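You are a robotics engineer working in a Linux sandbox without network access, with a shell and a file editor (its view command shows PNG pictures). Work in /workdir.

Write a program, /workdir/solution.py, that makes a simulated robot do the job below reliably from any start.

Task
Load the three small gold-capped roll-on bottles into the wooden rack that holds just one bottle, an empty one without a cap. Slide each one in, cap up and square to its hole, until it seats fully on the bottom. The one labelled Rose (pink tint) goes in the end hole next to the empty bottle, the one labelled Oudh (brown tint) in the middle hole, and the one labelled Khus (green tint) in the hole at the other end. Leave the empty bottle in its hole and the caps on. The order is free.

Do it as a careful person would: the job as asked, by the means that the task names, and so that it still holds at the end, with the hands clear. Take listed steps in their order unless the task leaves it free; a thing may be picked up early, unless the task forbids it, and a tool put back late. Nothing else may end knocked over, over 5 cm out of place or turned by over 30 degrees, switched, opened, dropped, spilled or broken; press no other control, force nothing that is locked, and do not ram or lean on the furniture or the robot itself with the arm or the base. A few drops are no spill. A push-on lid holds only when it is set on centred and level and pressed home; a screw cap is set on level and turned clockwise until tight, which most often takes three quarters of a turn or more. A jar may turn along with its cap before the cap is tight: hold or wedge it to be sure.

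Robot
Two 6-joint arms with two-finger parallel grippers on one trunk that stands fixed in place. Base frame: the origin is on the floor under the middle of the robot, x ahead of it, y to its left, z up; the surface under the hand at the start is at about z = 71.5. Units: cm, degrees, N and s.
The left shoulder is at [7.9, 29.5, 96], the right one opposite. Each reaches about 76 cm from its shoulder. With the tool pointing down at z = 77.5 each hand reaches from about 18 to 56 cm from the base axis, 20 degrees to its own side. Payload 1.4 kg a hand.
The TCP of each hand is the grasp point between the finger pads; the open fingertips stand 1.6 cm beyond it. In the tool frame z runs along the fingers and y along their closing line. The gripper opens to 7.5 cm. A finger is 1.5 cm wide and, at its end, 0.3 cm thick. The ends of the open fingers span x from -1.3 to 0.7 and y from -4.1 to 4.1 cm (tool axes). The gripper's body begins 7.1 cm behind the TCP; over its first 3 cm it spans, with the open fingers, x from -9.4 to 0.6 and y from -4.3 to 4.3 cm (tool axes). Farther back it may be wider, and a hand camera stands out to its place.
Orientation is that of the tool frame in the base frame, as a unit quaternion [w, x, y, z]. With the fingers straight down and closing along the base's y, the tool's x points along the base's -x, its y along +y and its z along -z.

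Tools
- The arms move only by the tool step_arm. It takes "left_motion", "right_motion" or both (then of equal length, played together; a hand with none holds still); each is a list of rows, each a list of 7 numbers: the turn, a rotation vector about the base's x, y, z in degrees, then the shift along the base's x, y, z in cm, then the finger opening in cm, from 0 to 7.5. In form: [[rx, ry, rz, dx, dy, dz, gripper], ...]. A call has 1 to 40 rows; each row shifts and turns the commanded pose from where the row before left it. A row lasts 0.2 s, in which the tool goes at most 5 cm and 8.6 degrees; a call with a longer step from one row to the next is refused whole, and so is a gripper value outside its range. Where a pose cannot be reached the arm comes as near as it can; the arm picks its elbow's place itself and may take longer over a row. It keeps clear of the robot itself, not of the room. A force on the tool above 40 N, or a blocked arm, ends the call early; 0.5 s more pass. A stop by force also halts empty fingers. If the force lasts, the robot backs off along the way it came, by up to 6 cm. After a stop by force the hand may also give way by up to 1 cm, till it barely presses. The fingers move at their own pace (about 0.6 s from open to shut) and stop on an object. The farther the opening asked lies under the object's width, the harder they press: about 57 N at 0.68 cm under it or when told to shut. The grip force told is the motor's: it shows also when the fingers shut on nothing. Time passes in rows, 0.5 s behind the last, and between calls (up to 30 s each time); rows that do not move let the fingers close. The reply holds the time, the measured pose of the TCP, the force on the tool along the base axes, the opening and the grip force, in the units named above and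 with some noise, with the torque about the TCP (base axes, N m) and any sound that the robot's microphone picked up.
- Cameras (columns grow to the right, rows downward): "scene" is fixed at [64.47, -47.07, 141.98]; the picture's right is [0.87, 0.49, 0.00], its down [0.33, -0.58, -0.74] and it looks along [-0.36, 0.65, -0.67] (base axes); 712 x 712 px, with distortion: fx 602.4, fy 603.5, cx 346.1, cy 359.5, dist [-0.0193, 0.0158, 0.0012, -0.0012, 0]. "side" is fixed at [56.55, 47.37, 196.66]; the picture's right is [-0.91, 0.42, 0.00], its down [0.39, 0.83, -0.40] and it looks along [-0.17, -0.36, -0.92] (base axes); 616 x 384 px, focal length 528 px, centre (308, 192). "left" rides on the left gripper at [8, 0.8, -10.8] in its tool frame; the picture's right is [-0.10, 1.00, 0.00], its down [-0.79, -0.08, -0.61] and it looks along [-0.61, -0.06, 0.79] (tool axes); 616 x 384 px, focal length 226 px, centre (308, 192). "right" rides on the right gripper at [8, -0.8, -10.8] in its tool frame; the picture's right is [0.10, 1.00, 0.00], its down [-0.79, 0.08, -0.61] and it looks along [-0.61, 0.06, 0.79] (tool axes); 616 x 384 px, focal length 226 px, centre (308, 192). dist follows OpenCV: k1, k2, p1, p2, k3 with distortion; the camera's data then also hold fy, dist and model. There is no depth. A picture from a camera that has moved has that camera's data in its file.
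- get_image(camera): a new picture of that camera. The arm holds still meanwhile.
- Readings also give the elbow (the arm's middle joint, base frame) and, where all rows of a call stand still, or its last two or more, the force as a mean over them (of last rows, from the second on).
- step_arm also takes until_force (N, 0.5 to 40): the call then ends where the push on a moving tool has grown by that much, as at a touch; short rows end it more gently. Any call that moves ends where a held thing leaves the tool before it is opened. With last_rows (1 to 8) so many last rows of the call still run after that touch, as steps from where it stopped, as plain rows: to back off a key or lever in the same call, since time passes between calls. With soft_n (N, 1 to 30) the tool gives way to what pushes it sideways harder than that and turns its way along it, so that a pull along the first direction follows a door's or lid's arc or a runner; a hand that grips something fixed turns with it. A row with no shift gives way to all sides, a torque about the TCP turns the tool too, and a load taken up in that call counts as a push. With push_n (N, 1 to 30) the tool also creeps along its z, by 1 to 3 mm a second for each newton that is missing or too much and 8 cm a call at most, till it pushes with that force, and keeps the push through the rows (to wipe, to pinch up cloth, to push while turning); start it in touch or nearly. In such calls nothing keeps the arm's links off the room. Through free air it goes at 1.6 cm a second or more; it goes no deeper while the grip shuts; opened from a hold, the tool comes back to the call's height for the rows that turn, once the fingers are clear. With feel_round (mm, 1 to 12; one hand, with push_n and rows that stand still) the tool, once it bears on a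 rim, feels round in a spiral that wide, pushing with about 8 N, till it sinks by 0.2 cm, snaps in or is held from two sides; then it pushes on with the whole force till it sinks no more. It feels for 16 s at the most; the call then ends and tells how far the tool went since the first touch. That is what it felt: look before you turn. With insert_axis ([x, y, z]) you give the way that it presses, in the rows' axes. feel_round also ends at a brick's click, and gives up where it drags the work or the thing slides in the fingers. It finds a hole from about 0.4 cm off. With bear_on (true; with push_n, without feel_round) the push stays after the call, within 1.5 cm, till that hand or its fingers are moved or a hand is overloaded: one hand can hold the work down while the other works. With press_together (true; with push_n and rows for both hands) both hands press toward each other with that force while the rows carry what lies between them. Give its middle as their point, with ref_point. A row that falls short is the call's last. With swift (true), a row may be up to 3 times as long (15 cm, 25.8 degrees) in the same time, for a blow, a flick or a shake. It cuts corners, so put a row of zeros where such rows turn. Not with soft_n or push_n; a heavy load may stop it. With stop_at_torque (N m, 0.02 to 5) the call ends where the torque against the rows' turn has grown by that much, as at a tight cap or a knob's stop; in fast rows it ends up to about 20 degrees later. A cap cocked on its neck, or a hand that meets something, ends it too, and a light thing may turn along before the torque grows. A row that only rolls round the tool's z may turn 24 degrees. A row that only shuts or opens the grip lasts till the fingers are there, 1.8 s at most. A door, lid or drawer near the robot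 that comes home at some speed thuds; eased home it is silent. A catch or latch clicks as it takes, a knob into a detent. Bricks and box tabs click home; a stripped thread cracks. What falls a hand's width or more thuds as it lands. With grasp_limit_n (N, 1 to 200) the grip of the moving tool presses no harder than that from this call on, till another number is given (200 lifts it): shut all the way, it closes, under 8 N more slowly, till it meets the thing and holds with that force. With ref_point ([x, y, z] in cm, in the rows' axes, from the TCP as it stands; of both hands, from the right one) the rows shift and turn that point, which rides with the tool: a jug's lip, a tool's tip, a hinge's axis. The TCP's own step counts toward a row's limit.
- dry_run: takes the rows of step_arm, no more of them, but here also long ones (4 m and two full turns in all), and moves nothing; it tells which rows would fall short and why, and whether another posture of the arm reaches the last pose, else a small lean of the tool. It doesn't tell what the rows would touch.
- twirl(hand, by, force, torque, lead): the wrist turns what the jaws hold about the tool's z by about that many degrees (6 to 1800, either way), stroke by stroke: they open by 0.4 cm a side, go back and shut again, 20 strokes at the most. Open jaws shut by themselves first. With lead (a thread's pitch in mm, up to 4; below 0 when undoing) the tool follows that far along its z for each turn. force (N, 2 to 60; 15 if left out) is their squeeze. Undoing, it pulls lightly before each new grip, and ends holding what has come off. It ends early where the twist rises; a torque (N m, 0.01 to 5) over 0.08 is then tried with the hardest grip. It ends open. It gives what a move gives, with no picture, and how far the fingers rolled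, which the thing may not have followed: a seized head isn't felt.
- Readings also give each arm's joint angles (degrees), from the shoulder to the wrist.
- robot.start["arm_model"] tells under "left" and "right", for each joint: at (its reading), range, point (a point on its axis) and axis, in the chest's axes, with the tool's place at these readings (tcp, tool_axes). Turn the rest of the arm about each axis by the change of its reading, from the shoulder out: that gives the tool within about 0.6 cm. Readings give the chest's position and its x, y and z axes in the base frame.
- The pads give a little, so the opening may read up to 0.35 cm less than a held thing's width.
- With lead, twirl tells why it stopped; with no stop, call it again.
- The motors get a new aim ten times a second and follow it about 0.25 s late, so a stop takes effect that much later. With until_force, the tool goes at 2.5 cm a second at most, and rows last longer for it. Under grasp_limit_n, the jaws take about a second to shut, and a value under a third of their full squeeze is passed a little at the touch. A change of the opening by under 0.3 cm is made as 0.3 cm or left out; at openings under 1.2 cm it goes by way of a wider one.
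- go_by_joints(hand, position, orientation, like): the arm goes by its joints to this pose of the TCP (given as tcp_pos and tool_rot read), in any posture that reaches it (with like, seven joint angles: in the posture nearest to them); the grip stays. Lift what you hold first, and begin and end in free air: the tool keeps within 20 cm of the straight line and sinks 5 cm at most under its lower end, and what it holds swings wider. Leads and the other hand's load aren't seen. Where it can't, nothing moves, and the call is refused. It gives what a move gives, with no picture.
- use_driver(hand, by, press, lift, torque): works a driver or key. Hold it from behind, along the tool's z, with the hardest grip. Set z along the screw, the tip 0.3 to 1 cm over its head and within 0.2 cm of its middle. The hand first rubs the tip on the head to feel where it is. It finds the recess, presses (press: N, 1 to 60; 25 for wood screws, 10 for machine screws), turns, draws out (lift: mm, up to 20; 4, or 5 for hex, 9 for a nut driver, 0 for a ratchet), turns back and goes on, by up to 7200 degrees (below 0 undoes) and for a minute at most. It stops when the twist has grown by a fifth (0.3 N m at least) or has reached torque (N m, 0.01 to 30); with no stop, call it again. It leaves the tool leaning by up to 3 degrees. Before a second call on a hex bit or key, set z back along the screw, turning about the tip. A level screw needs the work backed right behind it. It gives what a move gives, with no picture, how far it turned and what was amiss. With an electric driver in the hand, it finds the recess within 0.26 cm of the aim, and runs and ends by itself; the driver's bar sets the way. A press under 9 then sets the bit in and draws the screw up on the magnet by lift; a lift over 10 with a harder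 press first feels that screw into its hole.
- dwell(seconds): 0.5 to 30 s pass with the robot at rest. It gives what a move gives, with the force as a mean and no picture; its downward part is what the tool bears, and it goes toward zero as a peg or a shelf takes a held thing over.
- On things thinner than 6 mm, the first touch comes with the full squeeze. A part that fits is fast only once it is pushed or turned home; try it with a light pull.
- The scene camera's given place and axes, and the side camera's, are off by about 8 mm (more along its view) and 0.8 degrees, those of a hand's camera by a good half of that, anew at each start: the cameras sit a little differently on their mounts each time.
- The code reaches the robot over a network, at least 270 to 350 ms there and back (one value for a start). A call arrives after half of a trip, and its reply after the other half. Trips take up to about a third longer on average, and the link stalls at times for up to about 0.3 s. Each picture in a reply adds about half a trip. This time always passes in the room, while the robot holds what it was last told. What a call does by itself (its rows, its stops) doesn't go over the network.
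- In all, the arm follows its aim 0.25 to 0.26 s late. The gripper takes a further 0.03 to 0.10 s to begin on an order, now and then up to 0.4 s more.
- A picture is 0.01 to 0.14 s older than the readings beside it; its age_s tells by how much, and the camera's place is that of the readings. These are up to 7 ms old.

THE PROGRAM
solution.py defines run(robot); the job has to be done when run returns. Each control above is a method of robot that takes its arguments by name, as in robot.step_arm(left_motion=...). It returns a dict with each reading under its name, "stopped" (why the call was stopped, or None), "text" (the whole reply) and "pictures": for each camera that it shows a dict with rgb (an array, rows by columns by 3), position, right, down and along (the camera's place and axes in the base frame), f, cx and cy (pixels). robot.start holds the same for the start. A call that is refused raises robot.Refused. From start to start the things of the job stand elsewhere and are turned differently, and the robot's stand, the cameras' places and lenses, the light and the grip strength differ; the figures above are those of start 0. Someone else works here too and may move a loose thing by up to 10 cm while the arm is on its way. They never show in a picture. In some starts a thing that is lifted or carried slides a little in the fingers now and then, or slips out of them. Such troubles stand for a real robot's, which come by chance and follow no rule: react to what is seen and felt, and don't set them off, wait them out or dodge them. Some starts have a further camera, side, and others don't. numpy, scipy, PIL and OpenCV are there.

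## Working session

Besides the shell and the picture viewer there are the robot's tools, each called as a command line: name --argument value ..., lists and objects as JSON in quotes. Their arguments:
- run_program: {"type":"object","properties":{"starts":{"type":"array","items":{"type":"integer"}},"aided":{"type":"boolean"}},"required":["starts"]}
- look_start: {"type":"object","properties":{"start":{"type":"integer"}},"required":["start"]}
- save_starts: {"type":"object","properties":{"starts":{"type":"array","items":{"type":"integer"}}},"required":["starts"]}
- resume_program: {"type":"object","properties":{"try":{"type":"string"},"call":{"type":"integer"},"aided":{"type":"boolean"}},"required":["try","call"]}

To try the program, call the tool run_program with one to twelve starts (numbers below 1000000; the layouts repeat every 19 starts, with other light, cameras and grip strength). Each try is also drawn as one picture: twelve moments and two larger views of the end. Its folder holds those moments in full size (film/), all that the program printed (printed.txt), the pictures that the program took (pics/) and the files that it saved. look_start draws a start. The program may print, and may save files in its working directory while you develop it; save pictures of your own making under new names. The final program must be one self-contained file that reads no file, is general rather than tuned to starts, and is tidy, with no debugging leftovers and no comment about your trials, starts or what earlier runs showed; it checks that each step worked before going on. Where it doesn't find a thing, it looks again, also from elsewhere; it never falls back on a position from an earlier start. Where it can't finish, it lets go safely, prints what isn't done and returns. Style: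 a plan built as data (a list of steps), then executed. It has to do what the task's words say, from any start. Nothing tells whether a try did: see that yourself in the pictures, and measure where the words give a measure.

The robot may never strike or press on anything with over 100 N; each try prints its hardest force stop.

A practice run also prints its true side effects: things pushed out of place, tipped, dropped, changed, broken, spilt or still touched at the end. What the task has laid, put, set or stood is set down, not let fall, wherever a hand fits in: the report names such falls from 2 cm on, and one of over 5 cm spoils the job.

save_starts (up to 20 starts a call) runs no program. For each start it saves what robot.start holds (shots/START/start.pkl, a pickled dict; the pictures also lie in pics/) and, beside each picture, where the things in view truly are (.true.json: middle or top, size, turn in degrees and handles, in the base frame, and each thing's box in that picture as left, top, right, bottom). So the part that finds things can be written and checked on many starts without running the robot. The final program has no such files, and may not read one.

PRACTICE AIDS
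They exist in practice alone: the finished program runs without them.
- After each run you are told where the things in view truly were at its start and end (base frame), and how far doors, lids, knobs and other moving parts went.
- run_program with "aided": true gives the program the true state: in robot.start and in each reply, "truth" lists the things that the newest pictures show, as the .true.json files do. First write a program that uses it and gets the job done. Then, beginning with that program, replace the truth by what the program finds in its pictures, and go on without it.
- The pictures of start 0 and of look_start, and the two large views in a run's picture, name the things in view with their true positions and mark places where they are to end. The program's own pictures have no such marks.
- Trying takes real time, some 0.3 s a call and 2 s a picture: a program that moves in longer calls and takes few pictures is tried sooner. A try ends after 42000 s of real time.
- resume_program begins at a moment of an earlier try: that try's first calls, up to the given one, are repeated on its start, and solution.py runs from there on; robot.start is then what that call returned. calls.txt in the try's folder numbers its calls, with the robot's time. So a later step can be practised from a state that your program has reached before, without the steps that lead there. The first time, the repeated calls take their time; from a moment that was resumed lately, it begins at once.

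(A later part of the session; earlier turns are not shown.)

View /workdir/dev/z.png

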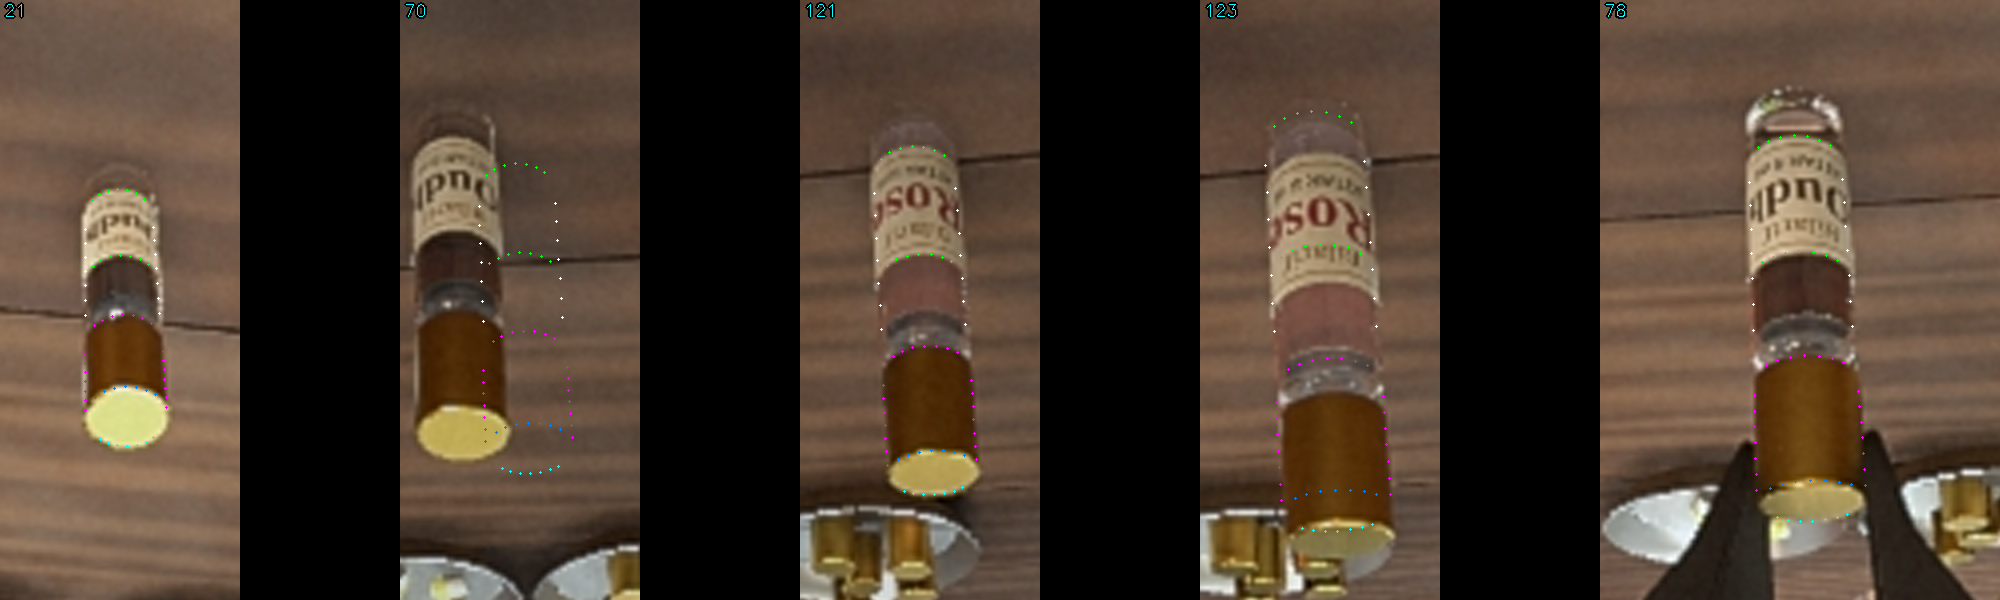

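```bash
cd /workdir && wc -l src/*.py && cat src/10_head.py src/20_vision.py
```

```text
  215 src/10_head.py
  290 src/20_vision.py
  185 src/30_arm.py
  530 src/40_job.py
 1220 total
"""Load the Rose, Oudh and Khus roll-on bottles into their holes in the sales rack.

The fixed cameras say roughly where things are.  The hand's camera then measures the rack, the
bottles and the fingers by fitting their outlines; these fits also calibrate the arm, whose
readings are some degrees off.  Lengths are in cm, angles in radians unless marked otherwise.
"""
from collections import namedtuple
from copy import deepcopy
from functools import partial
from itertools import product

import cv2
import numpy as np
from scipy.spatial.transform import Rotation

# ---------------------------------------------------------------- the things and the robot

TABLE_Z = 71.5
RACK_HALF = np.array([9.6, 2.6])
RACK_HEIGHT, RACK_FLOOR = 3.1, 0.8
HOLE_HALF, HOLE_PITCH, HOLES = 1.1, 3.6, 5
RADIUS, CAP_RADIUS = 0.9, 0.88
LABEL_FOOT, LABEL_TOP = 1.2, 3.6     # heights above a bottle's bottom
CAP_FOOT, CAP_TOP = 5.55, 7.75
GRIP_HEIGHT = 6.5
TINTS = {"Rose": (-0.3, -0.15), "Oudh": (-0.3, -0.78), "Khus": (0.3, -0.47)}    # see tint_of
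OPEN = 7.5
TRAVEL_Z = TABLE_Z + 16.5            # for the fingers: a held bottle passes over all the others
NEAR_BODY = 27.0                     # nearer than this, the hand may meet the robot's own platform
WORKSPACE = np.array([[15.0, -70.0], [85.0, 70.0]])
HANDS = {"left": 1, "right": -1}
UP = np.array([0.0, 0.0, 1.0])
DEG = np.pi / 180
ELBOW, STRAIGHT_ELBOW = 2, 16 * DEG
LUMA = np.float32([0.35, 0.5, 0.15])


class Trouble(Exception):
    """A step did not work."""


# ---------------------------------------------------------------- geometry

inv = np.linalg.inv
norm = np.linalg.norm


def unit(v):
    return v / np.maximum(norm(v, axis=-1, keepdims=True), 1e-9)


def turn(vector):
    return cv2.Rodrigues(np.asarray(vector, float))[0]


def turn_vector(matrix):
    return Rotation.from_matrix(matrix).as_rotvec()


def pose(rotation, position):
    result = np.eye(4)
    result[:3, :3], result[:3, 3] = rotation, position
    return result


def pose_from_axes(axes, position):
    u, _, v = np.linalg.svd(np.column_stack(axes))
    return pose(u @ v, position)


def apply(transform, points):
    return np.asarray(points) @ transform[:3, :3].T + transform[:3, 3]


def shifted(transform, shift):
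    return pose(transform[:3, :3], transform[:3, 3] + shift)


def twist_pose(twist):
    return pose(turn(twist[:3]), twist[3:])


def twist_between(a, b):
    """The turn and shift that lead from pose a to pose b, in a's axes."""
    step = inv(a) @ b
    return np.r_[turn_vector(step[:3, :3]), step[:3, 3]]


def blend(a, b, part):
    return a @ twist_pose(part * twist_between(a, b))


def tool_turn(heading, tilt):
    """Fingers pointing down, raised by tilt toward the heading and closing across it."""
    return turn(heading * UP) @ turn([0, np.pi - tilt, 0])


def direction(heading):
    return np.array([np.cos(heading), np.sin(heading), 0.0])


def heading_of(vector):
    return np.arctan2(vector[1], vector[0])


def wrap(angle, period=2 * np.pi):
    return (angle + period / 2) % period - period / 2


class Chain:
    """An arm's kinematics, from the robot's own model of it."""

    def __init__(self, model, chest):
        self.used = used = [i for i, axis in enumerate(model["axis"]) if any(axis)]
        self.home = np.array(model["at"])[used] * DEG
        self.limits = np.array(model["range"])[used] * DEG
        self.limits[ELBOW, 0] = STRAIGHT_ELBOW
        self.points = apply(chest, np.array(model["point"])[used])
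        self.axes = unit(np.array(model["axis"])[used]) @ chest[:3, :3].T
        self.tool = chest @ pose_from_axes(model["tool_axes"], model["tcp"])

    def links(self, joints):
        link, result = np.eye(4), []
        for point, axis, angle in zip(self.points, self.axes, joints - self.home):
            rotation = turn(axis * angle)
            link = link @ pose(rotation, point - rotation @ point)
            result.append(link)
        return np.array(result)

    def forward(self, joints):
        return self.links(joints)[-1] @ self.tool

    def jacobian(self, joints, point):
        """How a point that rides on the tool shifts (rows 0-2) and turns (3-5) with the joints."""
        links = self.links(joints)
        axes = np.einsum("nij,nj->ni", links[:, :3, :3], self.axes)
        points = np.einsum("nij,nj->ni", links[:, :3, :3], self.points) + links[:, :3, 3]
        return np.vstack([np.cross(axes, point - points).T, axes.T])

    def solve(self, goal, seed):
        """The joints nearest to a tool pose, and by how much they miss it."""
        weight = np.array([1, 1, 1, 20, 20, 20.0])

        def missed(joints):
            now = self.forward(joints)
            return now[:3, 3], weight * np.r_[goal[:3, 3] - now[:3, 3], turn_vector(goal[:3, :3] @ now[:3, :3].T)]

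        joints, damping, (place, miss) = seed, 1.0, missed(seed)
        for _ in range(40):
            jacobian = weight[:, None] * self.jacobian(joints, place)
            step = np.linalg.solve(jacobian.T @ jacobian + damping * np.eye(6), jacobian.T @ miss)
            trial = np.clip(joints + step * min(1, 0.4 / (abs(step).max() + 1e-12)), *self.limits.T)
            if abs(trial - joints).max() < 2e-5:
                break
            if norm(missed(trial)[1]) < norm(miss):
                joints, damping, (place, miss) = trial, max(damping / 3, 0.05), missed(trial)
            else:
                damping *= 10
        return joints, norm(miss)


class Belief:
    """A Gaussian estimate of named groups of numbers."""

    def __init__(self):
        self.mean, self.cov, self.slots = np.zeros(0), np.zeros((0, 0)), {}

    def reset(self, name, mean, sigma):
        if name not in self.slots:
            self.slots[name] = np.arange(len(self.mean), len(self.mean) + len(mean))
            self.mean, self.cov = np.pad(self.mean, (0, len(mean))), np.pad(self.cov, (0, len(mean)))
        slot = self.slots[name]
        self.mean[slot], self.cov[slot], self.cov[:, slot] = mean, 0, 0
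        self.loosen(name, sigma)

    def loosen(self, name, sigma):
        self.cov[self.slots[name], self.slots[name]] += np.square(sigma)

    def fade(self, name, kept, sigma):
        """Let a group forget all but the given share of what is known about it."""
        slot = self.slots[name]
        self.mean[slot] *= kept
        self.cov[slot] *= kept[:, None]
        self.cov[:, slot] *= kept
        self.loosen(name, sigma * np.sqrt(1 - kept ** 2))

    def get(self, name, state=None):
        return (self.mean if state is None else state)[self.slots[name]]

    @staticmethod
    def slope(function, state):
        here, step = function(state), 1e-5
        return np.column_stack([function(state + step * axis) - here for axis in np.eye(len(state))]) / step

    def condition(self, state, slope, residual):
        """Mean, covariance and surprise, given that slope @ (truth - state) = residual +- 1."""
        basis, triangle = np.linalg.qr(slope)
        residual = basis.T @ residual + triangle @ (state - self.mean)
        spread = triangle @ self.cov @ triangle.T + np.eye(len(triangle))
        gain = np.linalg.solve(spread, triangle @ self.cov).T
        cov = self.cov - gain @ triangle @ self.cov
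        surprise = np.sqrt(residual @ np.linalg.solve(spread, residual))
        return self.mean + gain @ residual, (cov + cov.T) / 2, surprise

    def given(self, error, sigma):
        """Mean and covariance, given that error(state) = 0 +- sigma."""
        def scaled(state):
            return np.atleast_1d(error(state) / np.asarray(sigma))
        return self.condition(self.mean, self.slope(scaled, self.mean), -scaled(self.mean))[:2]

    def adopt(self, estimate):
        self.mean, self.cov = estimate[:2]

    def copy(self):
        return deepcopy(self)


# ---------------------------------------------------------------- pictures and outlines

class View:
    """One picture with its camera."""

    def __init__(self, picture):
        self.rgb = picture["rgb"].astype(np.float32)
        self.light = self.rgb @ LUMA
        self.clear = np.pad(np.ones_like(self.light)[3:-3, 3:-3], 3)
        self.pose = pose_from_axes([picture[k] for k in ("right", "down", "along")], picture["position"])
        self.focal = np.array([picture["f"], picture.get("fy", picture["f"])])
        self.centre = np.array([picture["cx"], picture["cy"]]) - 0.5
        self.distortion = np.array(picture.get("dist", np.zeros(5)), float)

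    def pixels(self, points):
        """Where points given in the camera's frame show in the picture."""
        depth = np.maximum(points[..., 2], 1e-3)
        x, y = points[..., 0] / depth, points[..., 1] / depth
        if self.distortion.any():
            k1, k2, p1, p2, k3 = self.distortion
            r = np.minimum(x * x + y * y, 1.0)
            gain = 1 + r * (k1 + r * (k2 + r * k3))
            x, y = (x * gain + 2 * p1 * x * y + p2 * (r + 2 * x * x),
                    y * gain + 2 * p2 * x * y + p1 * (r + 2 * y * y))
        return np.stack([x, y], -1) * self.focal + self.centre

    def project(self, points):
        return self.pixels(apply(inv(self.pose), points))

    def hide(self, corners):
        """Leave out what lies behind a convex body, given in the camera's frame."""
        cv2.fillConvexPoly(self.clear, cv2.convexHull(np.int32(self.pixels(corners).round())), 0)

    def shows(self, pixels):
        return sample(self.clear, pixels) > 0.9


def sample(image, pixels):
    grid = np.clip(pixels, -1e4, 1e4).astype(np.float32).reshape(-1, *pixels.shape[-2:])
    values = cv2.remap(image, grid[..., 0], grid[..., 1], cv2.INTER_LINEAR, borderMode=cv2.BORDER_REPLICATE)
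    return values.reshape(pixels.shape[:-1] + image.shape[2:])


def yellowness(rgb):
    return np.log((rgb[..., 1] + 10) / (rgb[..., 2] + 10))


def redness(rgb):
    return np.log((rgb[..., 0] + 10) / (rgb[..., 1] + 10))


Outline = namedtuple("Outline", "points along outward kind")
Fit = namedtuple("Fit", "mean cov surprise agree seen outline")
BRIGHT, DARK, GOLD, PAPER, OTHER, GLASS = range(6)      # what lies inside an edge


def outline_of(samples):
    return Outline(*(np.array(column) for column in zip(*samples)))


def straight_edge(a, b, outward, kind, spacing=0.4, margin=0.25):
    a, b = np.array(a, float), np.array(b, float)
    length = norm(b - a)
    parts = np.linspace(margin, length - margin, max(2, int(length / spacing))) / length
    return [(a + part * (b - a), (b - a) / length, outward, kind) for part in parts]


def round_edge(radius, height, angles, way, kind):
    return [(radius * direction(a) + height * UP, direction(a + np.pi / 2), way * UP, kind) for a in angles]


def hole_place(hole):
    return np.array([HOLE_PITCH * (hole - (HOLES - 1) / 2), 0.0, 0.0])


def rack_outline():
    """The edges of the rack's top, in a frame at the middle of that top."""
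    samples = []
    faces = [(np.zeros(3), *RACK_HALF, 1)] + [(hole_place(i), HOLE_HALF, HOLE_HALF, -1) for i in range(HOLES)]
    for (middle, x, y, way), side in product(faces, (-1, 1)):
        samples += straight_edge(middle + [-x, side * y, 0], middle + [x, side * y, 0], [0, way * side, 0], BRIGHT)
        samples += straight_edge(middle + [side * x, -y, 0], middle + [side * x, y, 0], [way * side, 0, 0], BRIGHT)
    return outline_of(samples)


def finger_outline():
    """The edges of the open fingertips as the hand's camera sees them, in the tool frame."""
    samples = []
    for s in (-1, 1):
        samples += straight_edge([0.6, 4.05 * s, 1.45], [0.6, 4.52 * s, -1.05], [0, s, 0], DARK, 0.2, 0.1)
        samples += straight_edge([0.45, 3.75 * s, 1.52], [-0.45, 3.75 * s, 1.52], [0, -s, 0], DARK, 0.15, 0.1)
        samples += straight_edge([-0.5, 3.75 * s, 1.47], [-1.6, 3.75 * s, 0.23], [0, -s, 0], DARK, 0.2, 0.1)
        samples += straight_edge([0.6, 3.82 * s, 1.55], [0.6, 3.98 * s, 1.55], [0, 0, 1], DARK, 0.05, 0.03)
    return outline_of(samples)


RACK_OUTLINE, FINGER_OUTLINE = rack_outline(), finger_outline()


def bottle_outline(seen_as, sunk=0.0):
    """The edges of a bottle that is so far sunk into a hole, in a frame at the middle of its bottom."""
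    eye = inv(seen_as)[:3, 3]
    front, arc = heading_of(eye), np.linspace(-45, 45, 7) * DEG
    graze = np.arccos(min(RADIUS / norm(eye[:2]), 1))
    samples = round_edge(RADIUS, LABEL_FOOT, front + arc, -1, PAPER)
    samples += round_edge(RADIUS, LABEL_TOP, front + arc, 1, PAPER)
    samples += round_edge(CAP_RADIUS, CAP_FOOT, front + arc, -1, GOLD)
    samples += round_edge(CAP_RADIUS, CAP_TOP - 0.05, front + arc, 1, DARK)
    if eye[2] > CAP_TOP + 0.25 * norm(eye[:2]):
        samples += round_edge(CAP_RADIUS - 0.05, CAP_TOP, front + np.pi + arc, 1, OTHER)
    for side in (direction(front - graze), direction(front + graze)):
        samples += straight_edge(CAP_RADIUS * side + CAP_FOOT * UP, CAP_RADIUS * side + CAP_TOP * UP, side, GOLD, 0.3)
        samples += straight_edge(0.85 * side + LABEL_FOOT * UP, 0.85 * side + 4.8 * UP, side, GLASS, 0.5)
    return outline_of([edge for edge in samples if edge[0][2] > sunk + 0.2])


def edge_pixels(view, seen_as, outline):
    """Where an outline lies in the picture, with its directions along and outward."""
    at = view.pixels(apply(seen_as, outline.points))
    along = unit(view.pixels(apply(seen_as, outline.points + 0.05 * outline.along)) - at)
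    out = view.pixels(apply(seen_as, outline.points + 0.05 * outline.outward)) - at
    normal = along[:, ::-1] * [1, -1]
    return at, along, normal * np.sign((normal * out).sum(1))[:, None]


def edge_strength(view, at, along, normal, kind, offsets):
    """How much each offset along the normals looks like an edge of the given kind."""
    line = at[:, None] + offsets[:, None] * normal[:, None]
    inner, outer = (np.mean([sample(view.rgb, line + way * normal[:, None] + k * along[:, None])
                             for k in (-1, 0, 1)], axis=0) for way in (-1, 1))
    level = (inner + outer).mean(axis=(1, 2))[:, None] / 2 + 12
    brighter = (inner - outer) @ LUMA / level
    differs = norm(inner - outer, axis=-1) / level / np.sqrt(3)
    golder = np.minimum(differs, 4 * (yellowness(inner) - yellowness(outer)))
    paler = np.maximum(brighter, redness(outer) - redness(inner))
    return np.choose(kind[:, None], [brighter, -brighter, golder, paler, differs, differs])


def find_edges(view, at, along, normal, kind, reach):
    """For each point of an outline, the offset to the edge in the picture and whether there is one."""
    offsets = np.arange(-reach - 0.5, reach + 0.6, 0.25)
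    strength = edge_strength(view, at, along, normal, kind, offsets)
    before, here, after = strength[:, :-2], strength[:, 1:-1], strength[:, 2:]
    merit = np.minimum(here, 0.25) * np.exp(-0.5 * (offsets[1:-1] / reach) ** 2) + 0.1 * here
    merit = np.where((here >= before) & (here > after), merit, -1)
    best = np.arange(len(at)), merit.argmax(1)
    curve = np.minimum(before[best] - 2 * here[best] + after[best], -1e-6)
    offset = offsets[1:-1][best[1]] + 0.25 * np.clip(0.5 * (before[best] - after[best]) / curve, -1, 1)
    return offset, (merit[best] > 0) & (here[best] > 0.05)


def fit_outline(view, belief, place, shape, start=None, reaches=(6, 4, 3, 2, 2), noise=1.0):
    """Fit place(state), a thing's pose in the camera's frame, so that its outline lies on edges."""
    state = belief.mean if start is None else start
    for reach in reaches:
        seen_as = place(state)
        outline = shape(seen_as) if callable(shape) else shape
        at, along, normal = edge_pixels(view, seen_as, outline)
        offset, found = find_edges(view, at, along, normal, outline.kind, reach)
        rows = belief.slope(lambda s: (view.pixels(apply(place(s), outline.points)) * normal).sum(1), state)
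        seen = view.shows(at)
        glass = seen & found & (outline.kind == GLASS)
        if glass.any():                             # the glass tells its middle, but not its width
            offset[glass] -= offset[glass].mean()
            rows[glass] -= rows[glass].mean(axis=0)
        miss = offset
        for scale in (reach, reach / 2, reach / 4, reach / 4):
            weight = (seen & found) / np.sqrt(1 + (miss / scale) ** 2) / (noise * reach / 2)
            mean, cov, surprise = belief.condition(state, weight[:, None] * rows, weight * offset)
            miss = offset - rows @ (mean - state)
        state = mean
    return Fit(state, cov, surprise, seen & found & (abs(miss) < 0.8), seen, outline)


def agreement(fit, part=True):
    """The share of an outline's visible points that lie on edges."""
    return (fit.agree & part).sum() / max((fit.seen & part).sum(), 1)


# ---------------------------------------------------------------- searching the table

def table_grid(low, high, cell, z):
    xs, ys = np.arange(low[0], high[0], cell), np.arange(low[1], high[1], cell)
    return np.stack([*np.meshgrid(xs, ys), np.full((len(ys), len(xs)), z)], -1)


def peaks(score, count, radius):
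    """The highest local maxima of a map, as index pairs."""
    score, found = score.copy(), []
    for _ in range(count):
        row, column = np.unravel_index(score.argmax(), score.shape)
        found.append((row, column))
        cv2.circle(score, (int(column), int(row)), int(radius), -9, -1)
    return found


def search_racks(view, low, high, count, apart, cell=0.25):
    """Poses where the picture looks like a bright top with a row of dark holes, with their scores."""
    pad = int(11 / cell)
    grid = table_grid(np.array(low) - pad * cell, np.array(high) + pad * cell, cell, TABLE_Z + RACK_HEIGHT)
    pixels = view.project(grid)
    shown = np.float32(view.shows(pixels))
    image = (np.log(sample(view.light, pixels) + 12) - 4.5) * shown
    x, y = np.meshgrid(*[np.arange(-pad, pad + 1) * cell] * 2)
    yaws, scores = np.arange(0, 180, 4) * DEG, []

    def summed(values, weights):
        return cv2.matchTemplate(values, np.float32(weights), cv2.TM_CCORR)

    for yaw in yaws:
        u, v = abs(x * np.cos(yaw) + y * np.sin(yaw)), abs(y * np.cos(yaw) - x * np.sin(yaw))
        area = (u < RACK_HALF[0] + 0.6) & (v < RACK_HALF[1] + 0.6)
        wood = (u < RACK_HALF[0]) & (v < RACK_HALF[1])
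        pattern = wood - 2.0 * (wood & (abs(wrap(u, HOLE_PITCH)) < HOLE_HALF) & (v < HOLE_HALF))
        pattern = (pattern - pattern[area].mean()) * area
        number = np.maximum(summed(shown, area), 1)
        level = summed(image, area) / number
        variance = np.maximum(summed(image * image, area) / number - level ** 2, 0) + 0.003
        match = summed(image, pattern) - level * summed(shown, pattern)
        scores.append(match / np.sqrt(variance * (pattern ** 2).sum() * area.sum()))
    best, which = np.max(scores, axis=0), np.argmax(scores, axis=0)
    return [(best[r, c], pose(turn(yaws[which[r, c]] * UP), grid[r + pad, c + pad]))
            for r, c in peaks(best, count, apart / cell)]


def bottle_surface(view, bottoms, axis, height, across):
    """The pixels of the point on a bottle's near side at a height, and so far across from its middle."""
    centres = bottoms + height * axis
    side = unit(np.cross(axis, view.pose[:3, 3] - centres))
    front = np.cross(side, axis) * np.sqrt(np.maximum(RADIUS ** 2 - across ** 2, 0))
    return view.project(centres + across * side + front)


def bottle_patch(view, bottle, heights, acrosses):
    """The pixels of a bottle's near side, by height and across."""
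    return bottle_surface(view, bottle[:3, 3], bottle[:3, 2], heights[:, None, None], acrosses[:, None])


def skin_of(view, bottle, heights):
    """A bottle's near side, unrolled."""
    return np.log(sample(view.rgb, bottle_patch(view, bottle, heights, np.linspace(-0.55, 0.55, 13))) + 20)


def search_bottles(view, low, high, axes, count, cell=0.25):
    """Poses where the picture looks like a gold cap on a bottle along one of the axes, with their scores."""
    gold, scores, places = yellowness(view.rgb), [], []
    for axis in axes:
        bottoms = table_grid(low, high, cell, TABLE_Z + RADIUS * (1 - axis[2])) - GRIP_HEIGHT * axis * [1, 1, 0]

        def mean_at(image, heights, acrosses):
            return np.mean([sample(image, bottle_surface(view, bottoms, axis, height, across))
                            for height, across in product(heights, acrosses)], axis=0)

        cap = np.min([mean_at(gold, [height], (-0.5, 0, 0.5)) for height in (6.0, 7.1)], axis=0)
        around = [mean_at(gold, (6.1, 7.1), [-1.4]), mean_at(gold, (6.1, 7.1), [1.4]),
                  mean_at(gold, (4.9, 4.2), (-0.4, 0.4)), mean_at(gold, (3.2, 1.8), (-0.4, 0.4))]
        score = cap - (np.max(around, axis=0) + np.mean(around, axis=0)) / 2
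        scores.append(np.where(mean_at(view.clear, (2.0, 6.6), [0]) > 0.9, score, -1))
        places.append(bottoms)
    best, which = np.max(scores, axis=0), np.argmax(scores, axis=0)
    return [(best[at], bottle_pose(places[which[at]][at], axes[which[at]])) for at in peaks(best, count, 3 / cell)]


def bottle_pose(bottom, axis):
    """The frame of a bottle that stands or lies; when it lies, its x points down."""
    return pose(turn(heading_of(axis) * UP) @ turn([0, np.arccos(axis[2]), 0]), bottom)


def tint_of(view, bottle):
    """How much greener and lighter the table looks through a bottle's oil than beside it."""
    oil, table = (np.median(sample(view.rgb, bottle_patch(view, bottle, np.linspace(3.85, 4.4, 5), across)), axis=(0, 1))
                  for across in (np.linspace(-0.5, 0.5, 7), np.r_[-2.2:-1.2:6j, 1.2:2.2:6j]))
    share = np.log((oil + 5) / (table + 5))
    return np.array([1.5 * (share[1] - share[0]), share @ LUMA])


def name_of(view, bottle):
    tint = tint_of(view, bottle)
    note("tint", tint=tint, at=bottle[:3, 3])
    return min(TINTS, key=lambda name: norm(tint - TINTS[name]))


def neck_glitter(view, rack):
    """For each hole, how much fine detail shows where the neck of a bottle in it would be."""
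    corners = np.sqrt(np.maximum(cv2.cornerMinEigenVal(np.log(view.light + 12), 3), 0))
    necks = [bottle_patch(view, shifted(rack, rack[:3, :3] @ hole_place(hole)), np.linspace(2.8, 4.4, 8),
                          np.linspace(-0.7, 0.7, 7)) for hole in range(HOLES)]
    return np.array([sample(corners, neck).mean() if view.shows(neck).all() else np.nan for neck in necks])
```

```bash
cd /workdir && cat src/30_arm.py
```

```text
# ---------------------------------------------------------------- the arms

def raised(tool):
    return shifted(tool, max(0, TRAVEL_Z - tool[2, 3]) * UP)


def row_between(a, b):
    return [*(turn_vector(b[:3, :3] @ a[:3, :3].T) / DEG).tolist(), *(b - a)[:3, 3].tolist()]


class Arm:
    """One arm.  Its poses are true ones: the readings, corrected by what the pictures have shown."""

    FRICTION = np.array([0.26, 0.6, 0.5, 0.5, 0.25, 0.35]) * DEG     # how far a joint trails its aim
    BACKLASH = np.array([0.12, 0.05, 0.04, 0.04, 0.05, 0.05]) * DEG
    FINGER = np.array([(x, y, 1.8) for x, y in product((0.8, -0.6), (-0.1, 0.45))]
                      + [(x, y, -5.5) for x, y in product((0.8, -6.8), (-0.1, 2.3))])
    BODY = np.array(list(product((1.0, -9.6), (-5.0, 5.0), (-5.5, -10.0))))
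    ROWS = 40

    def __init__(self, robot, hand, belief):
        self.robot, self.hand, self.belief = robot, hand, belief
        start = robot.start
        self.chain = Chain(start["arm_model"][hand], pose_from_axes(start["chest axes"], start["chest position"]))
        self.shoulder = self.chain.points[0]
        self.camera = inv(self.chain.tool) @ View(start["pictures"][hand]).pose
        self.joints = self.aim = self.chain.home
        self.lead = {way: way * self.FRICTION for way in (-1, 1)}
        self.width, self.opening = start[hand + "_grip_width"], OPEN
        self.calibrated = False
        belief.reset(hand + " base", np.zeros(6), [0.6 * DEG] * 3 + [0.6] * 3)
        belief.reset(hand + " joints", np.zeros(6), 2.0 * DEG)
        belief.reset(hand + " backlash", np.zeros(6), self.BACKLASH)
        belief.reset(hand + " camera", np.zeros(6), [0.5 * DEG] * 3 + [0.4, 0.4, 0.7])

    def base(self, state=None):
        error = twist_pose(self.belief.get(self.hand + " base", state))
        return shifted(error, self.shoulder - error[:3, :3] @ self.shoulder)

    def offsets(self, state=None):
        return self.belief.get(self.hand + " joints", state) + self.belief.get(self.hand + " backlash", state)

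    def tool(self, state=None):
        return self.base(state) @ self.chain.forward(self.joints + self.offsets(state))

    def mount(self, state=None):
        return self.camera @ twist_pose(self.belief.get(self.hand + " camera", state))

    def eye(self, state=None):
        return self.tool(state) @ self.mount(state)

    def bearing(self, point):
        return heading_of(point - self.shoulder)

    def look(self, masked=True):
        view = View(self.robot.get_image(camera=self.hand)["pictures"][self.hand])
        self.joints, _ = self.chain.solve(view.pose @ inv(self.camera), self.joints)
        view.pose = self.eye()
        finger = self.FINGER + [0, self.width / 2, 0]
        for part in (finger, finger * [1, -1, 1], self.BODY) if masked else ():
            view.hide(apply(inv(self.mount()), part))
        return view

    def reaches(self, goal):
        """Whether the arm gets to a pose from above, with room to spare in its joints and to the robot's body."""
        joints, readings = np.array([0, 35, 85, 20, 90, 0]) * DEG, []
        joints[0] = self.bearing(goal[:3, 3]) * np.sign(self.chain.axes[0, 2])
        for place, bend in ((goal, 10 * DEG), (raised(goal), 3 * DEG)):
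            joints, miss = self.chain.solve(inv(self.base()) @ place, joints)
            reading = joints - self.offsets()
            spare = np.minimum(reading - self.chain.limits[:, 0], self.chain.limits[:, 1] - reading)
            if miss > 0.05 or np.delete(spare, ELBOW).min() < 4 * DEG or joints[ELBOW] < STRAIGHT_ELBOW + bend:
                return False
            readings.append(shifted(self.chain.forward(reading), [-1.5, 0, -1]))
        if apply(goal, np.vstack([self.BODY, self.camera[:3, 3]]))[:, 0].min() > NEAR_BODY:
            return True
        way = [self.chain.forward(self.aim), *readings[::-1]]
        rows = [[*row_between(a, b), self.opening] for a, b in zip(way, way[1:])]
        return "robot's body" not in self.robot.dry_run(**{self.hand + "_motion": rows})["text"]

    def send(self, aims, **options):
        """Step through joint aims, a row or more to each."""
        rows, before, last = [], self.joints, self.chain.forward(self.aim)
        for aim in map(self.chain.forward, aims):
            step = np.array(row_between(last, aim))
            count = int(max(norm(step[:3]) / 8, norm(step[3:]) / 4.5)) + 1
            rows += [[*(step / count).tolist(), self.opening]] * count
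            last = aim
        for first in range(0, len(rows), self.ROWS):
            reply = self.robot.step_arm(**{self.hand + "_motion": rows[first:first + self.ROWS]}, **options)
            if reply["stopped"]:
                break
        joints = np.array(reply[self.hand + "_joint angles"])[self.chain.used] * DEG
        place = self.chain.forward(joints)[:3, 3]
        refine = np.linalg.pinv(self.chain.jacobian(joints, place)[:3])
        self.joints = joints + refine @ (reply[self.hand + "_tcp_pos"] - place)
        self.width = reply[self.hand + "_grip_width"]
        self.aim = self.joints if reply["stopped"] else aims[-1]
        moved = abs(self.joints - before)
        self.belief.fade(self.hand + " backlash", np.exp(-moved / (0.3 * DEG)), self.BACKLASH)
        self.belief.loosen(self.hand + " joints", 0.004 * moved)
        if reply["stopped"]:
            raise Trouble(f"the {self.hand} arm was stopped: {reply['stopped']}")

    def learn_friction(self, step):
        """After a step through free air, note how far the joints that moved trail their aims."""
        for way in (-1, 1):
            news = np.clip(self.aim - self.joints - self.lead[way], -2 * self.FRICTION, 2 * self.FRICTION)
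            self.lead[way] = self.lead[way] + 0.35 * news * (way * step > 0)
            gap = np.clip(way * (self.lead[way] - self.lead[-way]), 0.5 * self.FRICTION, 5 * self.FRICTION)
            self.lead[-way] = self.lead[way] - way * gap

    def start_afresh(self):
        """Make the commanded pose the measured one: a stop or a row that falls short puts it off."""
        here = self.chain.forward(self.joints)
        self.robot.go_by_joints(hand=self.hand, position=here[:3, 3].tolist(),
                                orientation=np.roll(Rotation.from_matrix(here[:3, :3]).as_quat(), 1).tolist(),
                                like=np.insert(self.joints / DEG, ELBOW, 0).tolist())
        self.aim, self.lead = self.joints, {way: way * self.FRICTION for way in (-1, 1)}

    def move(self, *goals, pace=2.5):
        """Go straight through tool poses, by about pace cm a row."""
        offsets, back, here, path = self.offsets(), inv(self.base()), self.tool(), [self.joints]
        for goal in goals:
            twist = twist_between(here, goal)
            count = int(max(norm(twist[3:]) / pace, norm(twist[:3]) / (2 * pace * DEG))) + 1
            for part in np.arange(1, count + 1) / count:
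                joints, miss = self.chain.solve(back @ blend(here, goal, part), path[-1] + offsets)
                if miss > 2.5:
                    raise Trouble(f"the {self.hand} arm cannot go that way")
                path.append(joints - offsets)
            here = goal
        steps = np.diff(path, axis=0)
        path[-1:] = [path[-1] - steps[-1] / 3, path[-1]]
        lead, aims = self.aim - self.joints, []
        for step, joints in zip(np.diff(path, axis=0), path[1:]):
            wanted = np.where(step > 0, self.lead[1], self.lead[-1])
            lead = lead + (wanted - lead) * np.minimum(abs(step) / (0.08 * DEG), 1)
            aims.append(joints + lead)
        self.send(aims)
        self.learn_friction(steps[-1] * (abs(steps[-1]) > 0.5 * DEG))

    def travel(self, goal):
        """Go up, across at a safe height and down to a pose."""
        self.move(raised(self.tool()), raised(goal), *([goal] if goal[2, 3] < TRAVEL_Z else []))

    def nudge(self, goal, point, slack, free=True):
        """One small step that brings a point of the tool to where the goal pose has it.

        slack is the error that matters: sideways, in height and in angle.  Joints whose share would
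        be tiny stay stuck; the others are led by their friction.
        """
        goal, before = inv(self.base()) @ goal, self.joints
        tool = self.chain.forward(before + self.offsets())
        at, weight = apply(tool, point), 1 / np.repeat(slack, [2, 1, 3])
        shift = apply(goal, point) - at
        miss = weight * np.r_[shift, turn_vector(goal[:3, :3] @ tool[:3, :3].T)]
        jacobian = weight[:, None] * self.chain.jacobian(before + self.offsets(), at)
        choices = []
        for moving in product((0, 1), repeat=6):
            slope = jacobian * moving
            step = np.linalg.solve(slope.T @ slope + np.eye(6) / (8 * DEG) ** 2, slope.T @ miss)
            jitter = (norm(jacobian, axis=0) * 0.25 * self.FRICTION) ** 2 @ moving
            choices.append((norm(miss - jacobian @ step) ** 2 + jitter, step * moving))
        step = min(choices, key=lambda choice: choice[0])[1]
        lead = np.where(step == 0, self.aim - before, np.where(step > 0, self.lead[1], self.lead[-1]))
        parts = np.linspace(0, 1, 3 + int(norm(shift) / 0.3))
        self.send([before + lead + part * step for part in parts])
        if free:
            self.learn_friction(step)

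    def relax(self):
        """Stop pressing, and stay put."""
        self.send([self.joints + (self.lead[1] + self.lead[-1]) / 2] * 2)

    def grip(self, opening, **options):
        self.opening = opening
        self.send([self.aim], **options)

    def park(self):
        side = HANDS[self.hand]
        self.opening = OPEN
        self.travel(pose(tool_turn(0.3 * side, 0), [self.shoulder[0] + 17, self.shoulder[1] + 17 * side, TABLE_Z + 28]))
```

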